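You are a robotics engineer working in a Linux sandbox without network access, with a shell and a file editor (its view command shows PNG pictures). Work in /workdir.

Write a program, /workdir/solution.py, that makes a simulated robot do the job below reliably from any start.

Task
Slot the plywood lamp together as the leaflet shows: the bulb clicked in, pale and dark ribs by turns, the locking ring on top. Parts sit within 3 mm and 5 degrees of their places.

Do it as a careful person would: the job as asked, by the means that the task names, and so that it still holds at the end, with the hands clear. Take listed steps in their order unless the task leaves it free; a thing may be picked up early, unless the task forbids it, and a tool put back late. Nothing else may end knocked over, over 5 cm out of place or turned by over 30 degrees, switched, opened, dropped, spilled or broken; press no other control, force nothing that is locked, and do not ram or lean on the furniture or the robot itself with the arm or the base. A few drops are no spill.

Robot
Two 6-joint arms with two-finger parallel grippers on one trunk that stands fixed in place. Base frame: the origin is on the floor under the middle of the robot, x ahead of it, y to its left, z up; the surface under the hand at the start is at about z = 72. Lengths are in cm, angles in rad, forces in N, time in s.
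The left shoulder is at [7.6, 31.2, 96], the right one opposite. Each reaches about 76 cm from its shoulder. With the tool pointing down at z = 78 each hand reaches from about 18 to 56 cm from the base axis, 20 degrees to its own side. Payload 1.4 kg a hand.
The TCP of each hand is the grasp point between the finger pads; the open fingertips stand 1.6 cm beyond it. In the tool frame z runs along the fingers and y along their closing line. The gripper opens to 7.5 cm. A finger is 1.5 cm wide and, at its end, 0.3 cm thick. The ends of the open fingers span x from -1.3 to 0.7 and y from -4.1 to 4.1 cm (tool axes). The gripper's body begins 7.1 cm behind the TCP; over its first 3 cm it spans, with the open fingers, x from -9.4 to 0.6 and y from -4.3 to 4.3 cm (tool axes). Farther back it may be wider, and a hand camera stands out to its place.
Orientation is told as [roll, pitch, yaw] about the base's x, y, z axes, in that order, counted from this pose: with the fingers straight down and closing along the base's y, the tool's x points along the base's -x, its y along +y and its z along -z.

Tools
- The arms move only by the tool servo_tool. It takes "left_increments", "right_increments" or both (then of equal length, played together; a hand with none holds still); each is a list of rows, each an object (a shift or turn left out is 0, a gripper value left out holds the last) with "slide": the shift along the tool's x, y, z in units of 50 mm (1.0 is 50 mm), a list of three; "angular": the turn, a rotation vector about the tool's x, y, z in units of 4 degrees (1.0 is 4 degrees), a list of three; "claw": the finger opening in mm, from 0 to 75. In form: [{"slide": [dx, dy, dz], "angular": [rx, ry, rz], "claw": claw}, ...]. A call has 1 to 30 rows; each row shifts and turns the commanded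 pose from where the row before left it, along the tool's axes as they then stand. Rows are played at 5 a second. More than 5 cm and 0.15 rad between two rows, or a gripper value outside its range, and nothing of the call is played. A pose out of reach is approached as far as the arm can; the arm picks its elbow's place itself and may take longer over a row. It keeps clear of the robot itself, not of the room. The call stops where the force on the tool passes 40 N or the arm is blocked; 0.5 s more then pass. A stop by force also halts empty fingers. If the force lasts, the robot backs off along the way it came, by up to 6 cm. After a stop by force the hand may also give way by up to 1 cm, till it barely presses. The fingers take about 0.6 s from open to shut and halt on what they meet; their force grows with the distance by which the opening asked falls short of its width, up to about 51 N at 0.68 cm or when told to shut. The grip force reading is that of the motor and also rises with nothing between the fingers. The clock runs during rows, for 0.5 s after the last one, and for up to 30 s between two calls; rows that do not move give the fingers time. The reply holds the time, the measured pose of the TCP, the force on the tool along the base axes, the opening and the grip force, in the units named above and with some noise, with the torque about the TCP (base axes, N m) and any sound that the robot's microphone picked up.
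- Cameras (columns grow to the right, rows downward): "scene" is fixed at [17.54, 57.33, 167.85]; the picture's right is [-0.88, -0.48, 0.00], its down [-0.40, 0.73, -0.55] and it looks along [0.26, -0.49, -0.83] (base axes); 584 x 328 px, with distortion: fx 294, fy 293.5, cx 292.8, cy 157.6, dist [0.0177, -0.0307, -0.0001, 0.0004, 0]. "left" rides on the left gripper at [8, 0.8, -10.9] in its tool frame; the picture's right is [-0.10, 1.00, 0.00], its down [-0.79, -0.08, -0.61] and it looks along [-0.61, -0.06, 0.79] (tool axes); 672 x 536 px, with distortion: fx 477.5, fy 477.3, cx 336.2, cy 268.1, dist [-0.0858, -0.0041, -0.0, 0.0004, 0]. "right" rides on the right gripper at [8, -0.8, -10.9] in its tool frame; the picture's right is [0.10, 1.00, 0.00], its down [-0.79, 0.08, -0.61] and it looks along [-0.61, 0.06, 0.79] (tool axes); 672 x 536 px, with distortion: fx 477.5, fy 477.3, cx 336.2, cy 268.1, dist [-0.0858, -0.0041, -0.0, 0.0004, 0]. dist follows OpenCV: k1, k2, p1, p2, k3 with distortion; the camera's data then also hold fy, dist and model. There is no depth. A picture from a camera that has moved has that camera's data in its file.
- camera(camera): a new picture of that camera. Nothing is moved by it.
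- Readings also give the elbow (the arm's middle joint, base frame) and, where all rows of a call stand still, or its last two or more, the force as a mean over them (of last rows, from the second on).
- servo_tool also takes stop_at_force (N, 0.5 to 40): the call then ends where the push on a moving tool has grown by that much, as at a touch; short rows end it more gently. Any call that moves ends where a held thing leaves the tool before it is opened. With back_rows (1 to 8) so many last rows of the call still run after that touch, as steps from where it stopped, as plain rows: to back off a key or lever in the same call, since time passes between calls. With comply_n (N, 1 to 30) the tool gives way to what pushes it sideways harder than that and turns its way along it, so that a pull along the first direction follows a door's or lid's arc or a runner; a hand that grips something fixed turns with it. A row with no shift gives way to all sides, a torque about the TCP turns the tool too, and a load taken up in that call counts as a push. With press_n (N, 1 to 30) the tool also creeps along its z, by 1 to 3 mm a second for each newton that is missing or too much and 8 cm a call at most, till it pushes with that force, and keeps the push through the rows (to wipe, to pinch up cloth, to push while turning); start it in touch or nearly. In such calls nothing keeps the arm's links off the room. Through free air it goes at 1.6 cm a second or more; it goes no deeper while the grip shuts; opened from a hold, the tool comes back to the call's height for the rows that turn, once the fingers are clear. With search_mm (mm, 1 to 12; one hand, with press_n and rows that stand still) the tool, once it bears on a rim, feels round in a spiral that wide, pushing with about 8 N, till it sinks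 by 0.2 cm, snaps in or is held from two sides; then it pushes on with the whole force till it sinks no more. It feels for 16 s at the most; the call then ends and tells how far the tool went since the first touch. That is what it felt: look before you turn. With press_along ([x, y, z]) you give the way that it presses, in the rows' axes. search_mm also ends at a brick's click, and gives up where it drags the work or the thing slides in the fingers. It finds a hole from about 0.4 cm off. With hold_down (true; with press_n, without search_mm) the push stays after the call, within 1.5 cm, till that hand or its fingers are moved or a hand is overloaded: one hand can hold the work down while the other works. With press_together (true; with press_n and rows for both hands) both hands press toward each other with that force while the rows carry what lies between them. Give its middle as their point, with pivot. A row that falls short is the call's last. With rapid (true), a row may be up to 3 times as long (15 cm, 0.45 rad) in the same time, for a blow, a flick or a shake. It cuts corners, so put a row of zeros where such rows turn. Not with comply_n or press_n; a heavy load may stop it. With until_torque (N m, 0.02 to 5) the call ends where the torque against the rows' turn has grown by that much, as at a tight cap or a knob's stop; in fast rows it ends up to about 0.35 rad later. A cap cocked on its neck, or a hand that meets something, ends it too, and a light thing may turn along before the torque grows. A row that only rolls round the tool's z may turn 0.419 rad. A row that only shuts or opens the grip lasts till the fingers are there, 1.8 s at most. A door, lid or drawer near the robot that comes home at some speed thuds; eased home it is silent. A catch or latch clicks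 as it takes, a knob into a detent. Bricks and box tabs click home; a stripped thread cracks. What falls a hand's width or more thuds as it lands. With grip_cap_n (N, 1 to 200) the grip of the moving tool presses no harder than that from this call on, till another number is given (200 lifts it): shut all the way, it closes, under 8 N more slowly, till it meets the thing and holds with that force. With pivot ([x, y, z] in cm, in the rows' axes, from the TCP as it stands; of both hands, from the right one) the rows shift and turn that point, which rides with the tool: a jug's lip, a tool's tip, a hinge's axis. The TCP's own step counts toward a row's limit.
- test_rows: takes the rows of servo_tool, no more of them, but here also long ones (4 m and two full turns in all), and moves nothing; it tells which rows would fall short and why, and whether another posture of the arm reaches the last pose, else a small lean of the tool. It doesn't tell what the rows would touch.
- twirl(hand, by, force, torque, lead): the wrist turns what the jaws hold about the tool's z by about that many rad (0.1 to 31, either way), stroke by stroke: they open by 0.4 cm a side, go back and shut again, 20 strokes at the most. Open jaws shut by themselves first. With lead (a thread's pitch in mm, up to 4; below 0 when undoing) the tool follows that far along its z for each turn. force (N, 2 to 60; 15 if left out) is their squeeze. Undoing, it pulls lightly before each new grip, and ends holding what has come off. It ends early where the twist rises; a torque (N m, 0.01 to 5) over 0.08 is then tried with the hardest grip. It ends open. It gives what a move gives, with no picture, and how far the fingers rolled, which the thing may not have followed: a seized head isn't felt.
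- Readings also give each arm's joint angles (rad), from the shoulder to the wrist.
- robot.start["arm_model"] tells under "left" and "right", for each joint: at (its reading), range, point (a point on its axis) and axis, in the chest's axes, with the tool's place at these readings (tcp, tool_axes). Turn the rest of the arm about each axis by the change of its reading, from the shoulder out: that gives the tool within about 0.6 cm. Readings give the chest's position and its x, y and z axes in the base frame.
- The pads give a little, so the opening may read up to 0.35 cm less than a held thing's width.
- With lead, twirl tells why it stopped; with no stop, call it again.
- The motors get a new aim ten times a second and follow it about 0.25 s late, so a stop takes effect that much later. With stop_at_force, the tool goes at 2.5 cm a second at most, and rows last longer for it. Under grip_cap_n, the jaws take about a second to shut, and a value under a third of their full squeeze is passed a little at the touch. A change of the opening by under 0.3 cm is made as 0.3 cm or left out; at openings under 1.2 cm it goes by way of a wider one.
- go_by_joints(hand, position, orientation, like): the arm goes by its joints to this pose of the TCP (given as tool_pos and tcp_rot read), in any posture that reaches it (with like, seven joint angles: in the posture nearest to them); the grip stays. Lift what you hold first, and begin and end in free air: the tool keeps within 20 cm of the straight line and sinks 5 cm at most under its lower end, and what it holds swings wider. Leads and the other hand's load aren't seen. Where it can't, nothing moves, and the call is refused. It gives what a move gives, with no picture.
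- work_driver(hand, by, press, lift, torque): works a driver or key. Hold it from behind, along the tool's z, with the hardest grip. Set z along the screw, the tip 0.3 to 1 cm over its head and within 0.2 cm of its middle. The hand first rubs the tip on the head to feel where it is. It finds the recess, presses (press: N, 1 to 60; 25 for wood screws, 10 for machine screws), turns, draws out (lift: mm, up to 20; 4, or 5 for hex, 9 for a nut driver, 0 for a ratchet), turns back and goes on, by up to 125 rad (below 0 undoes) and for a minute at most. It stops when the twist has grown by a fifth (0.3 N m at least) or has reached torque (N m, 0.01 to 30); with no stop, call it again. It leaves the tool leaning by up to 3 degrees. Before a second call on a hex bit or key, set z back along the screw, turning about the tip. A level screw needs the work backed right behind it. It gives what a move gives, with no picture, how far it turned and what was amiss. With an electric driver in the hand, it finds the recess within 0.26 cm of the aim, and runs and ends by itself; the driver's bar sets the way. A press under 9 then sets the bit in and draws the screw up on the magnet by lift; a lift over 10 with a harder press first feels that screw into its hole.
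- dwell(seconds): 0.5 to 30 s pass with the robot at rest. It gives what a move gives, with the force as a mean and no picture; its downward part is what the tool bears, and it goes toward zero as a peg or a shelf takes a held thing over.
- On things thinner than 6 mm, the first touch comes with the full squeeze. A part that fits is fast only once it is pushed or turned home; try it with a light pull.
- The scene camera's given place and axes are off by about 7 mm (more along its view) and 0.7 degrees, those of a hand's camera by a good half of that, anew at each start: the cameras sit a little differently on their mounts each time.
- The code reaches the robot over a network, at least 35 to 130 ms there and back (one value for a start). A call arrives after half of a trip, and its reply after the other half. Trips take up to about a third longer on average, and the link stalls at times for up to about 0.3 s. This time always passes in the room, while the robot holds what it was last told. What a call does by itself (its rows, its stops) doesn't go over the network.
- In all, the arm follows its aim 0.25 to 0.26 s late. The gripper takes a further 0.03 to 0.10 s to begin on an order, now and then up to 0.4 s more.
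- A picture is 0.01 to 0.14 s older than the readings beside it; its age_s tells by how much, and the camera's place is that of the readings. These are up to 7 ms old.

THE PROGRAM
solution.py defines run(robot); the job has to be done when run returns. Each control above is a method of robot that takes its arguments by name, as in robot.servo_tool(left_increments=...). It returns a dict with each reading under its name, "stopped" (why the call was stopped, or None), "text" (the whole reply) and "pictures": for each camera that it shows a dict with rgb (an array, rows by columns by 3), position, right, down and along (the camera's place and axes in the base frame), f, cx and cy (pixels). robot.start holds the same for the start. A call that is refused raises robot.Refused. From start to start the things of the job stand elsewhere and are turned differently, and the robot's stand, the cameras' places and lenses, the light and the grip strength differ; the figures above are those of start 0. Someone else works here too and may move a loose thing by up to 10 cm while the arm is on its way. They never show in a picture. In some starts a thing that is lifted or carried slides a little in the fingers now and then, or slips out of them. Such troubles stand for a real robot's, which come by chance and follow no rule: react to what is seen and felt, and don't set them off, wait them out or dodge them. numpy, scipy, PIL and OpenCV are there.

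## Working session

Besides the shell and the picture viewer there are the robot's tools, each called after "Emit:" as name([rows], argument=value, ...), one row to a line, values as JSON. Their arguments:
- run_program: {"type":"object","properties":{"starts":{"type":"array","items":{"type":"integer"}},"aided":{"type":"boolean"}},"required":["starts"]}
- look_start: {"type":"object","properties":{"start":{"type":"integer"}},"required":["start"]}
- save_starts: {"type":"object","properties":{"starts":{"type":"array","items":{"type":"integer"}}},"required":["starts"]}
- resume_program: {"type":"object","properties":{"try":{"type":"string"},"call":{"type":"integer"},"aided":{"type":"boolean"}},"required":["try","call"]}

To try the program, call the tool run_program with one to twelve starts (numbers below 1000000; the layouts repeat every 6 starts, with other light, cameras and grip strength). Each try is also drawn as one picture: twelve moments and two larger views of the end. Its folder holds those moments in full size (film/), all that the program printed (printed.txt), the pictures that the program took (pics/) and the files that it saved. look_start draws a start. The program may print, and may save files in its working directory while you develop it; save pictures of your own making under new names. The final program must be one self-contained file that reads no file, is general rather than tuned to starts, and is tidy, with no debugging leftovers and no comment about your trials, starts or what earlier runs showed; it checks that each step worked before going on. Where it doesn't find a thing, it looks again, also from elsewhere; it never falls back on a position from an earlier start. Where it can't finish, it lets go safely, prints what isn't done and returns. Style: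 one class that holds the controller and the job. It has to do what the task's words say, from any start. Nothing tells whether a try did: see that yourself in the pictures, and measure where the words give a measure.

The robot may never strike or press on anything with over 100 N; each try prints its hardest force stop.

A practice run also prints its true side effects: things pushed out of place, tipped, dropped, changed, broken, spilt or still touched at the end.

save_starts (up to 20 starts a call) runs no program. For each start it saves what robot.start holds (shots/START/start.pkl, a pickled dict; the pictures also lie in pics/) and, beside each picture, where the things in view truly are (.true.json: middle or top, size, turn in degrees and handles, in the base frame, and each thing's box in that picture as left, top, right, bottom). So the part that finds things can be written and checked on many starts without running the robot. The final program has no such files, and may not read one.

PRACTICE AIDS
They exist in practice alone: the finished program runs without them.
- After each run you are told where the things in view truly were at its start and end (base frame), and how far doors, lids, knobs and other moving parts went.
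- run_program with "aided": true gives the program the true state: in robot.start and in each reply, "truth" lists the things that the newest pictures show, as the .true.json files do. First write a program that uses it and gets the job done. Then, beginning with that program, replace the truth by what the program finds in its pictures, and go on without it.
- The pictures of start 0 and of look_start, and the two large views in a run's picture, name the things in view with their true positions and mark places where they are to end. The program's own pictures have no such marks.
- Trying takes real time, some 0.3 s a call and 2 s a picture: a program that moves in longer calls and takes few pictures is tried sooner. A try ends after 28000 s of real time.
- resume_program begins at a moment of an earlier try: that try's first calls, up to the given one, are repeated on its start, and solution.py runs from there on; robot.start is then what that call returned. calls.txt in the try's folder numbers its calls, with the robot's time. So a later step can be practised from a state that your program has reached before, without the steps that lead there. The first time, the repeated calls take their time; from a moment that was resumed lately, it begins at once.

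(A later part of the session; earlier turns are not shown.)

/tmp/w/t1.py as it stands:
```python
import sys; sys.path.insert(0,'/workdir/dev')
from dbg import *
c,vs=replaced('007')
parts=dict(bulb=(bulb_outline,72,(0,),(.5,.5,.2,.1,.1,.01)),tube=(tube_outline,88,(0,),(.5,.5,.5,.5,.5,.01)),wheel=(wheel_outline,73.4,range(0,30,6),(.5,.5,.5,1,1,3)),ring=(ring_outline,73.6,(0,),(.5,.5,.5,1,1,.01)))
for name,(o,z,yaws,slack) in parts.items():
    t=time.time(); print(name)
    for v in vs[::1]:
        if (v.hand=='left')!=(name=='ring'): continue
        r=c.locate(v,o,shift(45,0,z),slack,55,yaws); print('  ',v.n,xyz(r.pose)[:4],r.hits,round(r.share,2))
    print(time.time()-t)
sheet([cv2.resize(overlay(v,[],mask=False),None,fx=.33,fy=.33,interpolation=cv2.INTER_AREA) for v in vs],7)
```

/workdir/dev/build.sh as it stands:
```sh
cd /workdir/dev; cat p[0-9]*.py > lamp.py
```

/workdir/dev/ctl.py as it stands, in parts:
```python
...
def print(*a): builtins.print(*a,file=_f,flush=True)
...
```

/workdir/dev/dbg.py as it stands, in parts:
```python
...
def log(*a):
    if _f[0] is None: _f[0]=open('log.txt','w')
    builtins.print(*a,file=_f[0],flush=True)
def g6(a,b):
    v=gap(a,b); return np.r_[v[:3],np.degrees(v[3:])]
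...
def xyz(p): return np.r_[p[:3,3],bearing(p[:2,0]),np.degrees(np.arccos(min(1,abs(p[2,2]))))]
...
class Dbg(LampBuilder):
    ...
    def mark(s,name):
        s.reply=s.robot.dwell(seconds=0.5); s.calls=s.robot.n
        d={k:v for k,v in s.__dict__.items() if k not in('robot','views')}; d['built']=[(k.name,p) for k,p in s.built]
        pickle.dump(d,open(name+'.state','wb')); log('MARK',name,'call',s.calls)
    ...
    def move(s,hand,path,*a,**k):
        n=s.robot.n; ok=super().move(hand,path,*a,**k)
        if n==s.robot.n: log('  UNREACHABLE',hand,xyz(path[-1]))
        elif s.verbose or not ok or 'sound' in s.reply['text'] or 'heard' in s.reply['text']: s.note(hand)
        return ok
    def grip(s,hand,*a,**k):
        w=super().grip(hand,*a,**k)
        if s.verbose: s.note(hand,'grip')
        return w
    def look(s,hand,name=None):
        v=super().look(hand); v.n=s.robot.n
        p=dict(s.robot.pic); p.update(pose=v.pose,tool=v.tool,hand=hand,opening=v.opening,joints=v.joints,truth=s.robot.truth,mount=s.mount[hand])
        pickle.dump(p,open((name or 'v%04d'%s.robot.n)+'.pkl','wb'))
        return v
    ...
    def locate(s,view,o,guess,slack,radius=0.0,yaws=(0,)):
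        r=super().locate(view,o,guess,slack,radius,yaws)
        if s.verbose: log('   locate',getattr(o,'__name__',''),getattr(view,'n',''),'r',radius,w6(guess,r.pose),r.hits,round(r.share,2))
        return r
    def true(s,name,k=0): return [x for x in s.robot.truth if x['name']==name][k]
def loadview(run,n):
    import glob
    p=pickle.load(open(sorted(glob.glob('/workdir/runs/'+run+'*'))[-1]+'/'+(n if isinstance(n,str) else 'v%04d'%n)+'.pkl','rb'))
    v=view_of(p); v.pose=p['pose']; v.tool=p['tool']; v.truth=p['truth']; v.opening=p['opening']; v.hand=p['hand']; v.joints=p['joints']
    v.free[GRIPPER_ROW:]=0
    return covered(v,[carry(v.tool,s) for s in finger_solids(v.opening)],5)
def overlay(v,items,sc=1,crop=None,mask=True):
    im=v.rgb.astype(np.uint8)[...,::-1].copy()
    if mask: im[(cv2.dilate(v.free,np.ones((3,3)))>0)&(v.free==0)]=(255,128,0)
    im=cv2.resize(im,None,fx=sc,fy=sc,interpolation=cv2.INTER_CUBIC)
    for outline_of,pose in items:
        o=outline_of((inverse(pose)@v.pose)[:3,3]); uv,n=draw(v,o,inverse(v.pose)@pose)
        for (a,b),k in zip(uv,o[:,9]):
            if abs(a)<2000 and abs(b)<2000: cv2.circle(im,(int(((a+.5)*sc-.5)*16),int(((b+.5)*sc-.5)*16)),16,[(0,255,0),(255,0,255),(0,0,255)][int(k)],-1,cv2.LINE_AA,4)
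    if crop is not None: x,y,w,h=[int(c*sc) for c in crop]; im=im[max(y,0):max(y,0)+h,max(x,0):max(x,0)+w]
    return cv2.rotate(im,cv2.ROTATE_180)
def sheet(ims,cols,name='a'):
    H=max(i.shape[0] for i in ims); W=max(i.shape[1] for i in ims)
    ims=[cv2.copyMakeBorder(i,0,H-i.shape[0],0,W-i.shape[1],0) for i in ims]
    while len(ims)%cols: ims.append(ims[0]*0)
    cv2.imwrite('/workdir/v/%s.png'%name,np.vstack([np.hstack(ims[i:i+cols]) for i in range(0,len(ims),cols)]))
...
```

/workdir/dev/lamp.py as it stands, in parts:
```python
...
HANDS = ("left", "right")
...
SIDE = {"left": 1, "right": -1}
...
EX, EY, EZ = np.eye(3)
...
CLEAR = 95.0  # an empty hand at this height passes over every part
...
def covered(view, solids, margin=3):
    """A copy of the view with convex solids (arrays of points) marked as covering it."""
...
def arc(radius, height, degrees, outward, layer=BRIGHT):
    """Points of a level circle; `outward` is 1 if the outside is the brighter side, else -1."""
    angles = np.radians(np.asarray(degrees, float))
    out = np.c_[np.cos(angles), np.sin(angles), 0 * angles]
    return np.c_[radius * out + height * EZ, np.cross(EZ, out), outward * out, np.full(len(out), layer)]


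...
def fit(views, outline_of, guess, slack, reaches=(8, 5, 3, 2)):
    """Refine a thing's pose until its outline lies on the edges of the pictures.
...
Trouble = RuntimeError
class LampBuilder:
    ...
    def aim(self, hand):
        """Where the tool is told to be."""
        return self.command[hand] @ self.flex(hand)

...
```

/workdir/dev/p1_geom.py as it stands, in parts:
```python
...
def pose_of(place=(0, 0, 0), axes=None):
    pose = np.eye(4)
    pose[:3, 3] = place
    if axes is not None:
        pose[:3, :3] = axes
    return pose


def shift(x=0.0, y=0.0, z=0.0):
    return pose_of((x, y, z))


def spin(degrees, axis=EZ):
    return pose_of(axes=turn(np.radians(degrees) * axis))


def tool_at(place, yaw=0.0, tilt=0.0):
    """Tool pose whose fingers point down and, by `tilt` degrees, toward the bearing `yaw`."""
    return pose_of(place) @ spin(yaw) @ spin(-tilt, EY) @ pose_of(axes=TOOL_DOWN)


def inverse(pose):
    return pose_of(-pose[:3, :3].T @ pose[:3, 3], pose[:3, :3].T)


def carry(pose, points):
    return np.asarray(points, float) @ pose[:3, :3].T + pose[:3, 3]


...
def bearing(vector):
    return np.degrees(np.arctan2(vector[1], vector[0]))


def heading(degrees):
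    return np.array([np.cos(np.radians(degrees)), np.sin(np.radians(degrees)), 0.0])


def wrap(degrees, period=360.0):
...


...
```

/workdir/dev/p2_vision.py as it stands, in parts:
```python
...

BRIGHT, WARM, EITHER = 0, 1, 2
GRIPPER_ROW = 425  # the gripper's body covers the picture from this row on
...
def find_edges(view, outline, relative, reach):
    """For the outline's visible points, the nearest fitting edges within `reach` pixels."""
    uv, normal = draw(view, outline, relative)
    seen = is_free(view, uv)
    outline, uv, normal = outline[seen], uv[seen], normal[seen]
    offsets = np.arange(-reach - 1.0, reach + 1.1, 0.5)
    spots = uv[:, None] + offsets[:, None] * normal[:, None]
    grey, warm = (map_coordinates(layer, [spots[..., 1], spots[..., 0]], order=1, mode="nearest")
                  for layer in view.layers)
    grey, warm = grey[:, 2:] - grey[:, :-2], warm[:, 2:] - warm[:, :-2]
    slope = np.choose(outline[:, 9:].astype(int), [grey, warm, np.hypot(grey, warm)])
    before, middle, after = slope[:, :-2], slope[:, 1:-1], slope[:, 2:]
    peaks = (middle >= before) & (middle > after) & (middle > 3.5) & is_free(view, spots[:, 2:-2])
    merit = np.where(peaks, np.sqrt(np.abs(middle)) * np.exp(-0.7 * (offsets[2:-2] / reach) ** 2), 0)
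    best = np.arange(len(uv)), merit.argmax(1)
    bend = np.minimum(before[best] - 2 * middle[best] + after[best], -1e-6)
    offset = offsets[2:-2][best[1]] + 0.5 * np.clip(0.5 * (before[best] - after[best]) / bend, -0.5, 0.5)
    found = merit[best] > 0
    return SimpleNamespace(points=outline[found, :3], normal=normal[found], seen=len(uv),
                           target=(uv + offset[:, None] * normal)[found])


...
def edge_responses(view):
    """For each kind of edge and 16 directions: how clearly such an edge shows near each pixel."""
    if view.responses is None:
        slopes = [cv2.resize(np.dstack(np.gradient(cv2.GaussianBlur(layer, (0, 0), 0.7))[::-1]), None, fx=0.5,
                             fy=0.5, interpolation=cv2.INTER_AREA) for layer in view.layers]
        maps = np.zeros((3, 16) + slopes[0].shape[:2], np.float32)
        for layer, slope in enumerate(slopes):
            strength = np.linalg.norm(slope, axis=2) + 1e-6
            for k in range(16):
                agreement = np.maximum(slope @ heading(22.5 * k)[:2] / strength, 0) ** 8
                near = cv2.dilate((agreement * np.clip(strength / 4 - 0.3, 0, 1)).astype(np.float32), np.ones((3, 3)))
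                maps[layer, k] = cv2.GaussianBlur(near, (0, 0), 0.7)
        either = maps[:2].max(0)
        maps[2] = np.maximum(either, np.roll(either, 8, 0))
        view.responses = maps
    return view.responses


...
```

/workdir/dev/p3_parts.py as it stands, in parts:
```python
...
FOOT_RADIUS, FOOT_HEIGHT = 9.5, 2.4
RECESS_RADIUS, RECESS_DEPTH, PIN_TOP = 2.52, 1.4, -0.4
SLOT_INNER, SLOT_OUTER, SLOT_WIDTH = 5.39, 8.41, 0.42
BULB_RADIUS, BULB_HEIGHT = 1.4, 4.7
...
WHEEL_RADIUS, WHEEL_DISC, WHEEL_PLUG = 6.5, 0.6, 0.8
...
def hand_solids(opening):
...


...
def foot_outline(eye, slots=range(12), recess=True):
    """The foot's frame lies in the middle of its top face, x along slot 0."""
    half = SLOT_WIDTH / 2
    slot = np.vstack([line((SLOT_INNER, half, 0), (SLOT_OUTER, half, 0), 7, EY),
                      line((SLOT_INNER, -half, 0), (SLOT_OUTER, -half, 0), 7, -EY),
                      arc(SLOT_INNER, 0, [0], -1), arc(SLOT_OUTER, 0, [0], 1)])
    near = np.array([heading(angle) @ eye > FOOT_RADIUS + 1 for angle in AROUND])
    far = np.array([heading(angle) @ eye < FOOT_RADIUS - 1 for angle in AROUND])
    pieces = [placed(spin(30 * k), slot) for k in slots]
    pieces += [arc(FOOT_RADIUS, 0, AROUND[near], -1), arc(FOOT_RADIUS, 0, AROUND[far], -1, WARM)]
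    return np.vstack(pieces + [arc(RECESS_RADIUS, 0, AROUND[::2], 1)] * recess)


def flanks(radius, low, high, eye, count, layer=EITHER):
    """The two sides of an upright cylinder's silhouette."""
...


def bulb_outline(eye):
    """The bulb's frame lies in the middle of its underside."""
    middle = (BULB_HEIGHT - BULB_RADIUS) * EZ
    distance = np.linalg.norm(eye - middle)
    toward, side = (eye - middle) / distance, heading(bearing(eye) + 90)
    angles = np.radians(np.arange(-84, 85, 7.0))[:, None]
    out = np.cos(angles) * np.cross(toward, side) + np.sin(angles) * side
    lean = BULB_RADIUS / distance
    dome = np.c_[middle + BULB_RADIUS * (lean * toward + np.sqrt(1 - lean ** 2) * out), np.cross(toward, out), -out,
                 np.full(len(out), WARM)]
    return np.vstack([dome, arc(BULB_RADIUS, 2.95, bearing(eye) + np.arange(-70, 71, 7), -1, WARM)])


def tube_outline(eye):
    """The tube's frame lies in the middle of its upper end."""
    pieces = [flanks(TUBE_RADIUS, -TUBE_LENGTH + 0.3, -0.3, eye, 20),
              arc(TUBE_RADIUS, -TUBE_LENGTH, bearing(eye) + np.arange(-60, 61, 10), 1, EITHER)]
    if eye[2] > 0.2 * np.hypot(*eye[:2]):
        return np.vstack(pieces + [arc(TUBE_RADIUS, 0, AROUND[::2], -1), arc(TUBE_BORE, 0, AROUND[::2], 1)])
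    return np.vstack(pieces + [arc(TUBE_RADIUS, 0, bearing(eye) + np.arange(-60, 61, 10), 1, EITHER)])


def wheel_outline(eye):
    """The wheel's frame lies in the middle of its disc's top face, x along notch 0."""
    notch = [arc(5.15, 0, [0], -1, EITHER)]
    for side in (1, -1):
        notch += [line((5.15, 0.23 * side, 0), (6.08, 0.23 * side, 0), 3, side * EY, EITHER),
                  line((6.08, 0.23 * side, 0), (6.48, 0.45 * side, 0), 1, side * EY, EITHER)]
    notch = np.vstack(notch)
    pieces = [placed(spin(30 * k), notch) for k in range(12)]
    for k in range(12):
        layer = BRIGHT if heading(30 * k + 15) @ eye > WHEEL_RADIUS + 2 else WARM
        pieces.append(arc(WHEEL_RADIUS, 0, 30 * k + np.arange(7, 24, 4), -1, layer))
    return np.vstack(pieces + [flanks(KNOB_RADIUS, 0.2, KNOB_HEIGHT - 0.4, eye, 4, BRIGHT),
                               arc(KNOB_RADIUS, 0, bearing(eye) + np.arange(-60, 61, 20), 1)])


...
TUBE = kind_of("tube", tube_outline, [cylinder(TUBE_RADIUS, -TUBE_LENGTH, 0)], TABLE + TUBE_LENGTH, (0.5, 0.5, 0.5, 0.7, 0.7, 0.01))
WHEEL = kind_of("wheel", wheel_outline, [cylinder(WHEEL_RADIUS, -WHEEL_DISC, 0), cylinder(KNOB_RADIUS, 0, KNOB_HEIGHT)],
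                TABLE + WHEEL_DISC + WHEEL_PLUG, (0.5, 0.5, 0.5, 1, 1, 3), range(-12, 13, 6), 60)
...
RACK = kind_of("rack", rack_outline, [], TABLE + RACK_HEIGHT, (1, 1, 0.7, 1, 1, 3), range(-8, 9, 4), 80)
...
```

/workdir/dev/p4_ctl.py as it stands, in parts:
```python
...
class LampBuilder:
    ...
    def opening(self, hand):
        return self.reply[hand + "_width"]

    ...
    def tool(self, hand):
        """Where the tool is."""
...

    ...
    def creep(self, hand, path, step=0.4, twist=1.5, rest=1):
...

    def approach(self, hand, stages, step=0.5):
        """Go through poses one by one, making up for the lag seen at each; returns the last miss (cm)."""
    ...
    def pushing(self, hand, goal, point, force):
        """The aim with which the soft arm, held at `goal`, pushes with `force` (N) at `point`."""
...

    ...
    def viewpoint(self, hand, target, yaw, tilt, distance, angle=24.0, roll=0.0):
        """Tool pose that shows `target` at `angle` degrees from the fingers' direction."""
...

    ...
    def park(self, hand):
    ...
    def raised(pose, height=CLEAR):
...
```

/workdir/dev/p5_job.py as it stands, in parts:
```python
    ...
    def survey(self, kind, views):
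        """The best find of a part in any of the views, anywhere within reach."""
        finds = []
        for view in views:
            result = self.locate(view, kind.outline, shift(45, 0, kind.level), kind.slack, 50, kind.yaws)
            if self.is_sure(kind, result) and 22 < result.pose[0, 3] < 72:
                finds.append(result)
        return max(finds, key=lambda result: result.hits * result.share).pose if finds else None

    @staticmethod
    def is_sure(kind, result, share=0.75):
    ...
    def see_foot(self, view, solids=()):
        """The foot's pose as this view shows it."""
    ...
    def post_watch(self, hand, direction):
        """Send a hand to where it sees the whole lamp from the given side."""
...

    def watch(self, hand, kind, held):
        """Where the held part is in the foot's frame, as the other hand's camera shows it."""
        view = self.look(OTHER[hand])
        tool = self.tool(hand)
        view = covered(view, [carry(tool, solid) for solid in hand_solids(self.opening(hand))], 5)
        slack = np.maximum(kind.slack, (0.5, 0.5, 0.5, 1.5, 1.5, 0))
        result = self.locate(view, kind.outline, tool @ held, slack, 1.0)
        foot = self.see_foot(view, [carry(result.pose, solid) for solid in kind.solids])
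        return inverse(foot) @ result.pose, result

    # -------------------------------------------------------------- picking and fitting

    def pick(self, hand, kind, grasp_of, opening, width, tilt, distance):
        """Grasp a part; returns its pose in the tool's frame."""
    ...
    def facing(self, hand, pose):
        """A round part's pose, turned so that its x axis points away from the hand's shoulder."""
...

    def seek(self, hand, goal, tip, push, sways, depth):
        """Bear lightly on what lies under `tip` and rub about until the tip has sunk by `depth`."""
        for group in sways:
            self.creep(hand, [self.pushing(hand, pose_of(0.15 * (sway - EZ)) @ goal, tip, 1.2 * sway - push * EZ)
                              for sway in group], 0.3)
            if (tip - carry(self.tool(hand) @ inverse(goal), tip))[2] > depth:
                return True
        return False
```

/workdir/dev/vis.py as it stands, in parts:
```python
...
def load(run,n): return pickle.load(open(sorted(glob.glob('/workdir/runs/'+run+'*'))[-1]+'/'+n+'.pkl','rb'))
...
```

View /workdir/v/a.png

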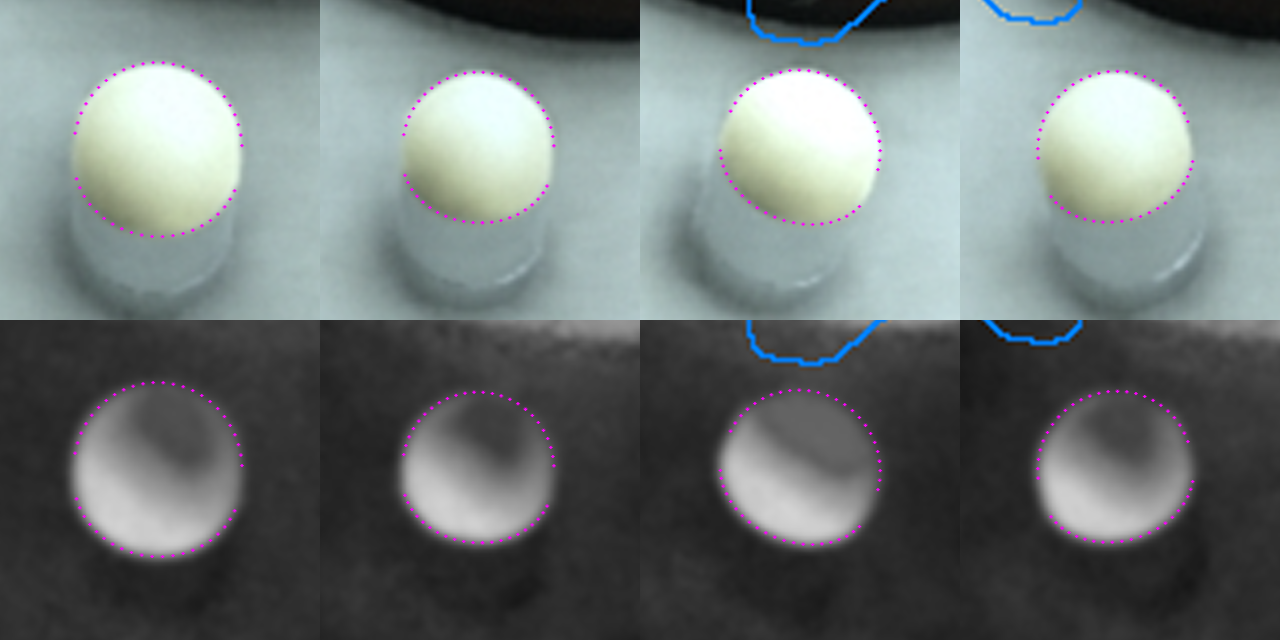

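```bash
cd /workdir; python3 - <<'E'
s=open('dev/p2_vision.py').read()
s=s.replace("BRIGHT, WARM, EITHER = 0, 1, 2","BRIGHT, WARM, EITHER, PALE = range(4)  # brighter, warmer, any change, brighter or warmer")
s=s.replace("[grey, warm, np.hypot(grey, warm)])","[grey, warm, np.hypot(grey, warm), np.maximum(grey, warm)])")
s=s.replace("np.zeros((3, 16)","np.zeros((4, 16)")
s=s.replace('''        either = maps[:2].max(0)
        maps[2] = np.maximum(either, np.roll(either, 8, 0))
''','''        maps[PALE] = maps[:2].max(0)
        maps[EITHER] = np.maximum(maps[PALE], np.roll(maps[PALE], 8, 0))
''')
open('dev/p2_vision.py','w').write(s)
s=open('dev/p3_parts.py').read()
s=s.replace("np.full(len(out), WARM)]","np.full(len(out), PALE)]")
s=s.replace("> WHEEL_RADIUS + 2 else WARM","> WHEEL_RADIUS + 2 else PALE").replace("AROUND[far], -1, WARM)","AROUND[far], -1, PALE)")
open('dev/p3_parts.py','w').write(s)
s=open('dev/p5_job.py').read()
s=s.replace('''                finds.append(result)
''','''                finds.append(result)
                if result.share > 0.9:
                    break
''')
open('dev/p5_job.py','w').write(s)
s=open('dev/dbg.py').read()
s=s.replace("(0,0,255)][int(k)]","(0,0,255),(0,200,255)][int(k)]")
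open('dev/dbg.py','w').write(s)
E
sh dev/build.sh; python3 /tmp/w/t1.py | head -9
```

```text
bulb
   18 [74.24 15.49 71.98 -0.  ] 28 0.61
   20 [78.64  0.47 71.99 -0.  ] 32 0.7
   22 [79.37  3.17 71.99  0.  ] 29 0.63
   24 [91.71 24.11 71.78  0.  ] 28 0.61
   26 [96.37 12.37 71.98 -0.  ] 21 0.48
   28 [ 30.44 -11.67  71.86  -0.  ] 36 0.97
   30 [ 30.6  -11.57  71.85  -0.  ] 46 1.0
1.8106660842895508
```

Emit:
resume_program(try="007_start0", call=32, aided=true)

```text
start 0: the program ran to its end; ended at 101 s after 41 calls; force stops 0; side effects: none; picture: runs/011_start0/film.png
truly, at the start (base frame, cm): lamp foot middle [43.8, -4.6, 73.2], turned -92.0 degrees; diffuser tube middle [62.9, -6.5, 80.0], turned -101.0 degrees; notched wheel middle [36.1, -30.0, 73.7], turned -76.0 degrees; pale rib middle [56.8, 34.2, 81.9], turned 167.0 degrees; pale rib middle [56.0, 30.7, 81.9], turned 167.0 degrees; pale rib middle [55.1, 27.2, 81.9], turned 167.0 degrees; pale rib middle [54.3, 23.7, 81.9], turned 167.0 degrees; pale rib middle [53.5, 20.2, 81.9], turned 167.0 degrees; pale rib middle [52.7, 16.7, 81.9], turned 167.0 degrees; dark rib middle [51.6, -22.4, 81.9], turned -172.0 degrees; dark rib middle [52.1, -25.9, 81.9], turned -172.0 degrees; dark rib middle [52.7, -29.5, 81.9], turned -172.0 degrees; dark rib middle [53.2, -33.1, 81.9], turned -172.0 degrees; dark rib middle [53.7, -36.6, 81.9], turned -172.0 degrees; dark rib middle [54.2, -40.2, 81.9], turned -172.0 degrees; locking ring middle [34.5, 20.8, 73.3], turned -83.0 degrees
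truly, at the end (base frame, cm): lamp foot middle [43.8, -4.6, 73.2], turned -92.0 degrees; diffuser tube middle [62.9, -6.5, 80.0], turned -101.0 degrees; notched wheel middle [36.1, -30.0, 73.7], turned -76.0 degrees; pale rib middle [56.8, 34.2, 81.9], turned 167.0 degrees; pale rib middle [56.0, 30.7, 81.9], turned 167.0 degrees; pale rib middle [55.1, 27.2, 81.9], turned 167.0 degrees; pale rib middle [54.3, 23.7, 81.9], turned 167.0 degrees; pale rib middle [53.5, 20.2, 81.9], turned 167.0 degrees; pale rib middle [52.7, 16.7, 81.9], turned 167.0 degrees; dark rib middle [51.6, -22.4, 81.9], turned -172.0 degrees; dark rib middle [52.1, -25.9, 81.9], turned -172.0 degrees; dark rib middle [52.7, -29.5, 81.9], turned -172.0 degrees; dark rib middle [53.2, -33.1, 81.9], turned -172.0 degrees; dark rib middle [53.7, -36.6, 81.9], turned -172.0 degrees; dark rib middle [54.2, -40.2, 81.9], turned -172.0 degrees; locking ring middle [34.5, 20.8, 73.3], turned -83.0 degrees
```

```bash
cd /workdir; cut -c1-220 runs/011_start0/log.txt
```

```text
bulb [ 30.48 -11.54  71.9    0.     0.  ] 0.2430100440979004
tube [62.47 -6.13 88.14  0.    0.79] 0.49329400062561035
wheel [ 35.96 -29.75  73.26  13.97   0.22] 1.7229783535003662
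ring [34.   21.25 73.56 -0.    0.05] 3.8590128421783447
  33  r at [ 25.01 -15.    94.96] lag [-0.27 -0.23 -0.04  0.08  0.2   0.  ] F [-0.6, -0.2, -0.2] w 7.51  
   locate bulb_outline 34 r 14 [ 0.05  0.05 -0.05 -0.    0.   -0.  ] 46 1.0
  35  r at [ 29.96 -11.81  80.37] lag [ 0.13  0.2   0.29  0.24 -0.28 -0.11] F [-2.3, 0.1, 1.5] w 4.5  
   locate bulb_outline 36 r 1.0 [-0.05  0.06 -0.11  0.    0.   -0.  ] 46 1.0
  37  r at [ 30.41 -11.46  76.32] lag [ 0.07  0.08  0.29  0.19 -0.21 -0.26] F [-0.2, 0.7, 0.5] w 4.5  
  38  r at [ 30.32 -11.53  75.  ] lag [-0.09 -0.02  0.24 -0.08  0.02 -0.03] F [1.2, 2.0, -0.7] w 4.5  
   locate bulb_outline 39 r 1.0 [-0.01  0.08 -0.01  0.   -0.   -0.  ] 40 0.87
  40  r at [ 30.51 -11.32  75.08] lag [ 0.03  0.02  0.04 -0.11  0.    0.16] F [-1.6, -0.1, -0.7] w 4.5  
  41  r at [ 30.51 -11.33  75.08] lag [ 0.07  0.02  0.08 -0.21  0.01  0.32] F [0.6, 0.1, 0.1] w 4.5  
  42 grip r at [ 30.5  -11.3   75.07] lag [ 0.06  0.05  0.07 -0.18 -0.04  0.03] F [-0.4, -0.1, -0.4] w 2.66  
held [-0.04 -0.01 -0.03  0.09 -0.01  0.16]
  44  r at [ 30.4  -11.39  79.74] lag [-0.04 -0.03 -0.26 -0.38  0.42  0.05] F [0.6, -1.1, -1.7] w 2.66  
  45  r at [43.32 -4.05 79.63] lag [-0.19  0.16  0.    0.28 -0.21  0.19] F [-3.0, -1.9, 0.2] w 2.66  
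  46  l at [32.95 10.04 97.79] lag [-0.09  0.27 -0.17  0.18  0.3   0.45] F [0.4, 1.2, -0.3] w 7.51  
   locate bulb_outline 47 r 0.6 [ 0.45 -0.1  -0.03 -0.09 -0.08 -0.  ] 5 0.18
   locate <lambda> 47 r 1.2 [-0.02  0.03 -0.08  0.25 -0.2  -0.08] 153 0.99
own [ 0.32 -0.14  2.05 -0.11 -0.    0.19]
   locate bulb_outline 48 r 1.0 [-0.97  0.18 -0.01  0.    0.    0.  ] 0 0.0
   locate <lambda> 48 r 1.2 [-0.17 -0.12 -0.08 -0.15  0.55 -0.09] 231 1.0
watch [-0.44  0.58  2.16 -0.29 -0.63  0.15]
MARK bulb call 49
  50  r at [43.07 -4.02 78.74] lag [ 0.03  0.07  0.26 -0.13 -0.01  0.03] F [-0.1, 0.6, 1.9] w 2.66  
  51  r at [43.09 -4.09 77.96] lag [ 0.08  0.08  0.35  0.   -0.19  0.02] F [-0.3, -0.5, 0.5] w 2.66  
  52  r at [42.97 -4.03 77.44] lag [ 0.01  0.15  0.31  0.13 -0.38  0.07] F [3.5, 2.4, -1.1] w 2.66  
   >  [-0.01  0.1  -0.13  0.   -0.22  0.05]
  53  r at [42.88 -4.25 76.91] lag [ 0.31  0.31  0.93  0.46 -0.83  0.06] F [-1.4, 0.1, 2.6] w 2.66  
   > down [-0.26 -0.03 -0.67  0.01  0.68 -0.01]
   > 0 [-0.26 -0.03 -0.67  0.01  0.68 -0.01]
   > 2 [-0.26 -0.01 -0.67  0.01  0.85 -0.01]
   > 4 [-0.25 -0.1  -0.67  0.    0.73 -0.24]
   > 6 [-0.24 -0.11 -0.67 -0.11  0.85 -0.26]
   > 8 [-0.16  0.12 -0.67  0.18  0.74  0.02]
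   > 10 [-0.19  0.15 -0.68  0.18  0.4  -0.04]
   > 12 [-0.22 -0.14 -0.68 -0.11  0.4  -0.14]
   > in [ 0.23 -0.4  -0.78 -0.39  0.07 -0.14]
MARK bulb2 call 62
  63  r at [43.31 -4.   76.14] lag [ 1.16  0.72  0.82  1.42 -2.36  0.  ] F [1.8, 0.6, 3.8] w 2.66  
   > 5 [ 0.29 -0.09 -1.44 -0.22 -0.33  0.01]
  64  r at [43.23 -3.98 76.  ] lag [ 2.07  1.39  2.74  2.81 -4.26  0.02] F [-0.5, -2.2, 9.5] w 2.66  
   > 10 [ 0.23 -0.02 -1.58 -0.11 -0.22  0.03]
  65  r at [43.28 -3.97 75.81] lag [ 3.13  2.1   4.05  4.36 -6.51 -0.05] F [2.7, 0.4, 14.8] w 2.66  ['heard: snap']
   > 15 [ 0.29 -0.04 -1.77 -0.11 -0.51 -0.03]
  66  r at [43.25 -3.99 75.73] lag [ 4.19  2.82  5.45  5.68 -8.42 -0.05] F [0.3, -0.2, 18.8] w 2.66  
   > 20 [ 0.25 -0.04 -1.85 -0.11 -0.34 -0.03]
  67  r at [43.12 -4.07 75.55] lag [  5.35   3.62   6.83   7.1  -10.46  -0.07] F [-0.8, -0.6, 24.8] w 2.66  
   > 26 [ 0.07 -0.03 -2.03 -0.11  0.06 -0.03]
  68  r at [43.37 -3.95 76.02] lag [ 0.25  0.12  0.46  0.6  -0.91 -0.11] F [-2.6, -2.5, -0.8] w 2.66  
   > relaxed [ 0.41 -0.07 -1.56 -0.12 -1.02 -0.14]
  69 grip r at [43.4  -3.96 75.89] lag [ 0.28  0.11  0.33  0.54 -0.81 -0.11] F [-1.6, -1.2, -0.2] w 3.98  
  70  r at [43.09 -4.17 80.11] lag [-0.03 -0.1  -0.45 -0.23  0.34 -0.11] F [-0.4, -1.6, 0.3] w 3.98  
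MARK bulbdone call 73
```

```bash
cd /workdir; python3 - <<'E'
import sys; sys.path.insert(0,'dev')
from dbg import *
G=tool_at((0,0,3.2),0,10)
v=loadview('011','b1')
sheet([overlay(v,[(bulb_outline,v.tool@inverse(G))]),overlay(loadview('011',48),[]),overlay(loadview('011','b2'),[]),overlay(loadview('011','b3'),[])],2)
E
```

```text
(no output)
```

View /workdir/v/a.png

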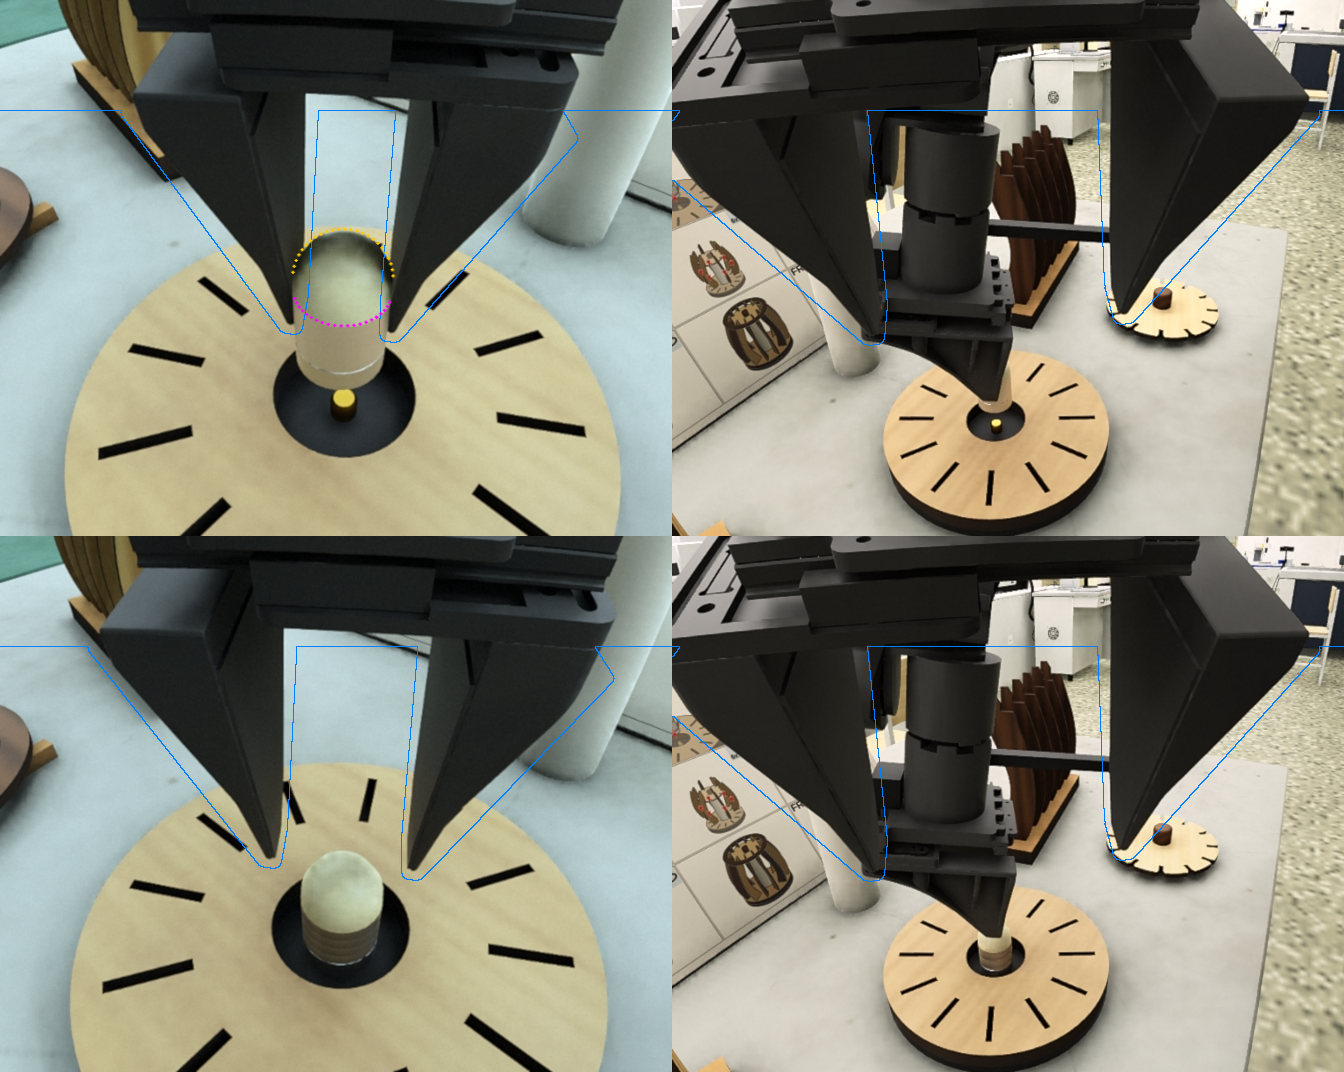

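```bash
cd /workdir; tail -2 runs/011_start0/calls.txt
python3 - <<'E'
s=open('dev/p3_parts.py').read()
s=s.replace("2.52, 1.4, -0.4","2.52, 1.4, -0.55")
s=s.replace('''def tube_outline''','''def bulb_base_outline(eye):
    """What shows of a bulb between the fingers."""
    return np.vstack([flanks(BULB_RADIUS, 0, 1.5, eye, 5),
                      arc(BULB_RADIUS - 0.03, 0, bearing(eye) + np.arange(-60, 61, 5), 1, EITHER)])


def tube_outline''')
open('dev/p3_parts.py','w').write(s)
s=open('dev/p5_job.py').read()
i=s.index('    def watch('); j=s.index('    # -------------------------------------------------------------- picking')
s=s[:i]+'''    def measure(self, hand, kind, held, cameras, slack, outline_of=None):
        """The foot's pose and the held part's pose in the tool's frame, from one or both hands' cameras."""
        tool, foot, views = self.tool(hand), self.foot, []
        solids = [carry(shift(z=-slide) @ tool @ held, solid) for solid in kind.solids for slide in (0, 0.6)]
        for camera in cameras:
            view = self.look(camera)
            if camera == hand:
                foot = self.see_foot(view, solids)
            else:
                view = covered(view, [carry(tool, solid) for solid in hand_solids(self.opening(hand))], 5)
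                view.pose = foot @ inverse(self.see_foot(view, solids)) @ view.pose
            views.append(view)
        results = [fit(views, outline_of or kind.outline, shift(z=-slide) @ tool @ held, slack, (10, 6, 4, 3, 2))
                   for slide in (0, 0.4, 0.8, 1.2, -0.4)]
        best = max(results, key=lambda result: result.hits)
        return foot, inverse(tool) @ best.pose, best

    def find_rack(self, hand):
        side = SIDE[hand]
        for yaw in (0, 22, -22):
            if self.move(hand, [tool_at((33, 29 * side, CLEAR + 4), yaw * side, 22)], claw=7.5, rest=1):
                middle = shift(60, 28 * side, RACK.level) @ spin(180)
                result = self.locate(self.look(hand), RACK.outline, middle, RACK.slack, 25, range(-39, 40, 3))
                if self.is_sure(RACK, result, 0.65):
                    return result.pose
        raise Trouble(f"no rack is to be found on the {hand}")

'''+s[j:]
i=s.index('    def seek(')
s=s[:i]+'''    def seek(self, hand, goal, tip, push, strokes):
        """Set the held part down at `goal` and rub about until its point `tip` has sunk into its seat."""
        def sunk():
            return (tip - carry(self.tool(hand) @ inverse(goal), tip))[2]

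        def bearing_on(sway):
            return self.pushing(hand, pose_of(0.15 * (sway - EZ)) @ goal, tip, 1.2 * sway - push * EZ)

        self.creep(hand, [shift(z=-0.15) @ goal, bearing_on(0 * EZ)], 0.25)
        enough = min(sunk() + 0.3, 0.45)
        for stroke in strokes:
            if sunk() > enough:
                break
            self.creep(hand, [bearing_on(sway) for sway in stroke], 0.3)
        return sunk() > enough

    def press(self, hand, goal, tip, force):
        """Push down on `tip`, the tool kept over `goal` at the height that it has reached."""
        drop = (carry(self.tool(hand) @ inverse(goal), tip) - tip)[2]
        return self.creep(hand, [self.pushing(hand, shift(z=drop - 0.2) @ goal, tip, -force * EZ)], 0.6, 2.0)
'''
open('dev/p5_job.py','w').write(s)
s=open('dev/dbg.py').read()
s=s.replace('''    def true(s,name''','''    def measure(s,hand,kind,held,*a,**k):
        foot,new,r=super().measure(hand,kind,held,*a,**k)
        log('   measure',kind.name,s.robot.n,g6(held,new),r.hits,round(r.share,2),'in foot',xyz(inverse(foot)@r.pose)); s.last=(foot,r.pose); return foot,new,r
    def true(s,name''')
open('dev/dbg.py','w').write(s)
import glob,json
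for k in range(6):
    t=json.load(open(glob.glob(f'shots/{k}/**/*scene*.true.json',recursive=True)[0])); t=t if isinstance(t,list) else t.get('things',t)
    print(k,[(x['name'][:6],x['centre'][:2]) for x in t if 'rib' not in x['name']],[ (x['centre'][:2],x['yaw']) for n in('pale rib','dark rib') for x in [sorted([y for y in t if y['name']==n],key=lambda y:abs(y['centre'][1]))[0]]])
E
sh dev/build.sh
cat > solution.py <<'E'
import sys; sys.path.insert(0,'/workdir/dev')
from dbg import *
def spiral(turns,top):
    t=np.arange(1,8*turns+1); s=[top*(k/len(t))*heading(45*k) for k in t]; return [s[k:k+2] for k in range(0,len(s),2)]
def run(robot):
    c=Dbg(robot,'011_start0/bulbdone'); h='right'
    c.park('left'); c.park('right')
    c.racks={}
    for k in HANDS: t=time.time(); c.racks[k]=c.find_rack(k); log(xyz(c.racks[k]@shift(7.75)),time.time()-t)
    c.park('left')
    G=tool_at((0,0,-4),0,45)
    turned=lambda p,yaw:p@spin(yaw-bearing(p[:2,0]))
    held=c.pick(h,TUBE,lambda p:turned(p,10)@G,7.5,5,30,36)
    held=held@spin(10-bearing((c.tool(h)@held)[:2,0])); log('held',g6(inverse(G),held)); c.look(h,'t0')
    c.move(h,[shift(z=8)@c.aim(h)],step=1.5)
    seat=lambda f:turned(f,30)@shift(z=16)
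    c.move(h,[seat(c.foot)@shift(z=5)@inverse(held)],rest=1)
    c.post_watch('left',125)
    for z in(1.6,):
        foot,held,r=c.measure(h,TUBE,held,['left'],(.5,.5,.7,1.5,1.5,.01)); log(c.true('diffuser tube'))
        c.approach(h,[seat(foot)@shift(z=z)@inverse(held)],.8)
    foot,held,r=c.measure(h,TUBE,held,['left'],(.5,.5,.7,1.5,1.5,.01)); log(c.true('diffuser tube'))
    c.mark('tube')
    goal=seat(foot)@inverse(held); tip=foot[:3,3]
    def where(s=''): log('   >',s,g6(seat(foot)@shift(z=-16),c.tool(h)@held@shift(z=-16)))
    c.approach(h,[shift(z=z)@goal for z in(1.1,.7,.3)]); where()
    def strokes():
        for s in spiral(4,2): where(); yield s
    c.verbose=False
    log(c.seek(h,goal,tip,2,strokes())); where('end'); c.verbose=True
    for k in range(3): c.press(h,goal,tip,3); where('press')
    c.look('left','t1'); log(c.true('diffuser tube'))
    c.move(h,[c.tool(h)],step=1); c.grip(h,7.5); c.move(h,[c.aim(h)@shift(z=-7)],step=1.5); c.look('left','t2'); log(c.true('diffuser tube'))
    c.built.append((TUBE,shift(z=14.6))); c.mark('tubedone')
    G=tool_at((0,0,2.0),0,18)
    held=c.pick(h,WHEEL,lambda p:c.facing(h,p)@G,4.2,2.16,10,28); c.look(h,'w0')
    c.move(h,[c.raised(c.aim(h),96)],step=2)
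    top=c.foot@shift(z=14.6+.6); yaw=wrap(bearing(top[:2,0])+bearing(c.tool(h)[:2,1])-90-bearing((c.tool(h)@held)[:2,0])-36,30)+36
    top=top@spin(bearing((c.tool(h)@held)[:2,0])-bearing(c.tool(h)[:2,1])+90+yaw-bearing(top[:2,0])); log('yaw',yaw,xyz(top))
    c.move(h,[top@shift(z=4)@inverse(held)],rest=1)
    foot,held,r=c.measure(h,WHEEL,held,['left'],(.5,.5,.7,1.5,1.5,2)); log(c.true('notched wheel'))
    c.top=top; c.held=held; c.mark('wheel')
    g=c.viewpoint('left',top[:3,3]+3*EZ,-55,52,30,33); c.move('left',[g],rest=1); c.look('left','w1')
E
```

```text
72 100.1 s camera
73 101.2 s dwell
0 [('lamp f', [43.8, -4.6]), ('diffus', [62.9, -6.5]), ('notche', [36.1, -30.0]), ('lockin', [34.5, 20.8])] [([52.7, 16.7], 167.0), ([51.6, -22.4], -172.0)]
1 [('lamp f', [42.8, -1.0]), ('diffus', [62.9, -3.8]), ('notche', [34.6, -29.9]), ('lockin', [37.2, 22.1])] [([61.0, 14.1], -156.0), ([51.0, -25.6], -179.0)]
2 [('lamp f', [43.5, -2.8]), ('diffus', [58.9, -13.8]), ('notche', [37.0, -30.2]), ('lockin', [37.5, 23.8])] [([58.8, 14.1], -161.0), ([50.6, -27.1], -162.0)]
3 [('lamp f', [39.6, -4.5]), ('diffus', [56.6, -9.0]), ('notche', [37.9, -30.1]), ('lockin', [38.2, 24.6])] [([52.3, 15.9], 175.0), ([49.7, -20.3], -175.0)]
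4 [('lamp f', [43.3, -3.1]), ('diffus', [61.4, -14.8]), ('notche', [35.2, -29.4]), ('lockin', [35.8, 20.5])] [([55.6, 15.4], -171.0), ([50.1, -24.8], -177.0)]
5 [('lamp f', [41.2, -2.1]), ('diffus', [59.6, -2.8]), ('notche', [38.5, -34.1]), ('lockin', [39.9, 22.3])] [([54.8, 16.9], -179.0), ([50.0, -24.3], -180.0)]
```

Emit:
resume_program(try="011_start0", call=73, aided=true)

```text
start 0: the program ran to its end; ended at 195 s after 55 calls; force stops 0; side effects: sl crown is still touched; picture: runs/012_start0/film.png
truly, at the start (base frame, cm): lamp foot middle [43.8, -4.6, 73.2], turned -92.0 degrees; diffuser tube middle [62.9, -6.5, 80.0], turned -101.0 degrees; notched wheel middle [36.1, -30.0, 73.7], turned -76.0 degrees; pale rib middle [56.8, 34.2, 81.9], turned 167.0 degrees; pale rib middle [56.0, 30.7, 81.9], turned 167.0 degrees; pale rib middle [55.1, 27.2, 81.9], turned 167.0 degrees; pale rib middle [54.3, 23.7, 81.9], turned 167.0 degrees; pale rib middle [53.5, 20.2, 81.9], turned 167.0 degrees; pale rib middle [52.7, 16.7, 81.9], turned 167.0 degrees; dark rib middle [51.6, -22.4, 81.9], turned -172.0 degrees; dark rib middle [52.1, -25.9, 81.9], turned -172.0 degrees; dark rib middle [52.7, -29.5, 81.9], turned -172.0 degrees; dark rib middle [53.2, -33.1, 81.9], turned -172.0 degrees; dark rib middle [53.7, -36.6, 81.9], turned -172.0 degrees; dark rib middle [54.2, -40.2, 81.9], turned -172.0 degrees; locking ring middle [34.5, 20.8, 73.3], turned -83.0 degrees
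truly, at the end (base frame, cm): lamp foot middle [43.8, -4.6, 73.2], turned -92.0 degrees; diffuser tube middle [43.7, -4.6, 81.0], turned -81.0 degrees; notched wheel middle [43.9, -5.0, 94.0], turned -33.0 degrees; pale rib middle [56.8, 34.2, 81.9], turned 167.0 degrees; pale rib middle [56.0, 30.7, 81.9], turned 167.0 degrees; pale rib middle [55.1, 27.2, 81.9], turned 167.0 degrees; pale rib middle [54.3, 23.7, 81.9], turned 167.0 degrees; pale rib middle [53.5, 20.2, 81.9], turned 167.0 degrees; pale rib middle [52.7, 16.7, 81.9], turned 167.0 degrees; dark rib middle [51.6, -22.4, 81.9], turned -172.0 degrees; dark rib middle [52.1, -25.9, 81.9], turned -172.0 degrees; dark rib middle [52.7, -29.5, 81.9], turned -172.0 degrees; dark rib middle [53.2, -33.1, 81.9], turned -172.0 degrees; dark rib middle [53.7, -36.6, 81.9], turned -172.0 degrees; dark rib middle [54.2, -40.2, 81.9], turned -172.0 degrees; locking ring middle [34.5, 20.8, 73.3], turned -83.0 degrees
```

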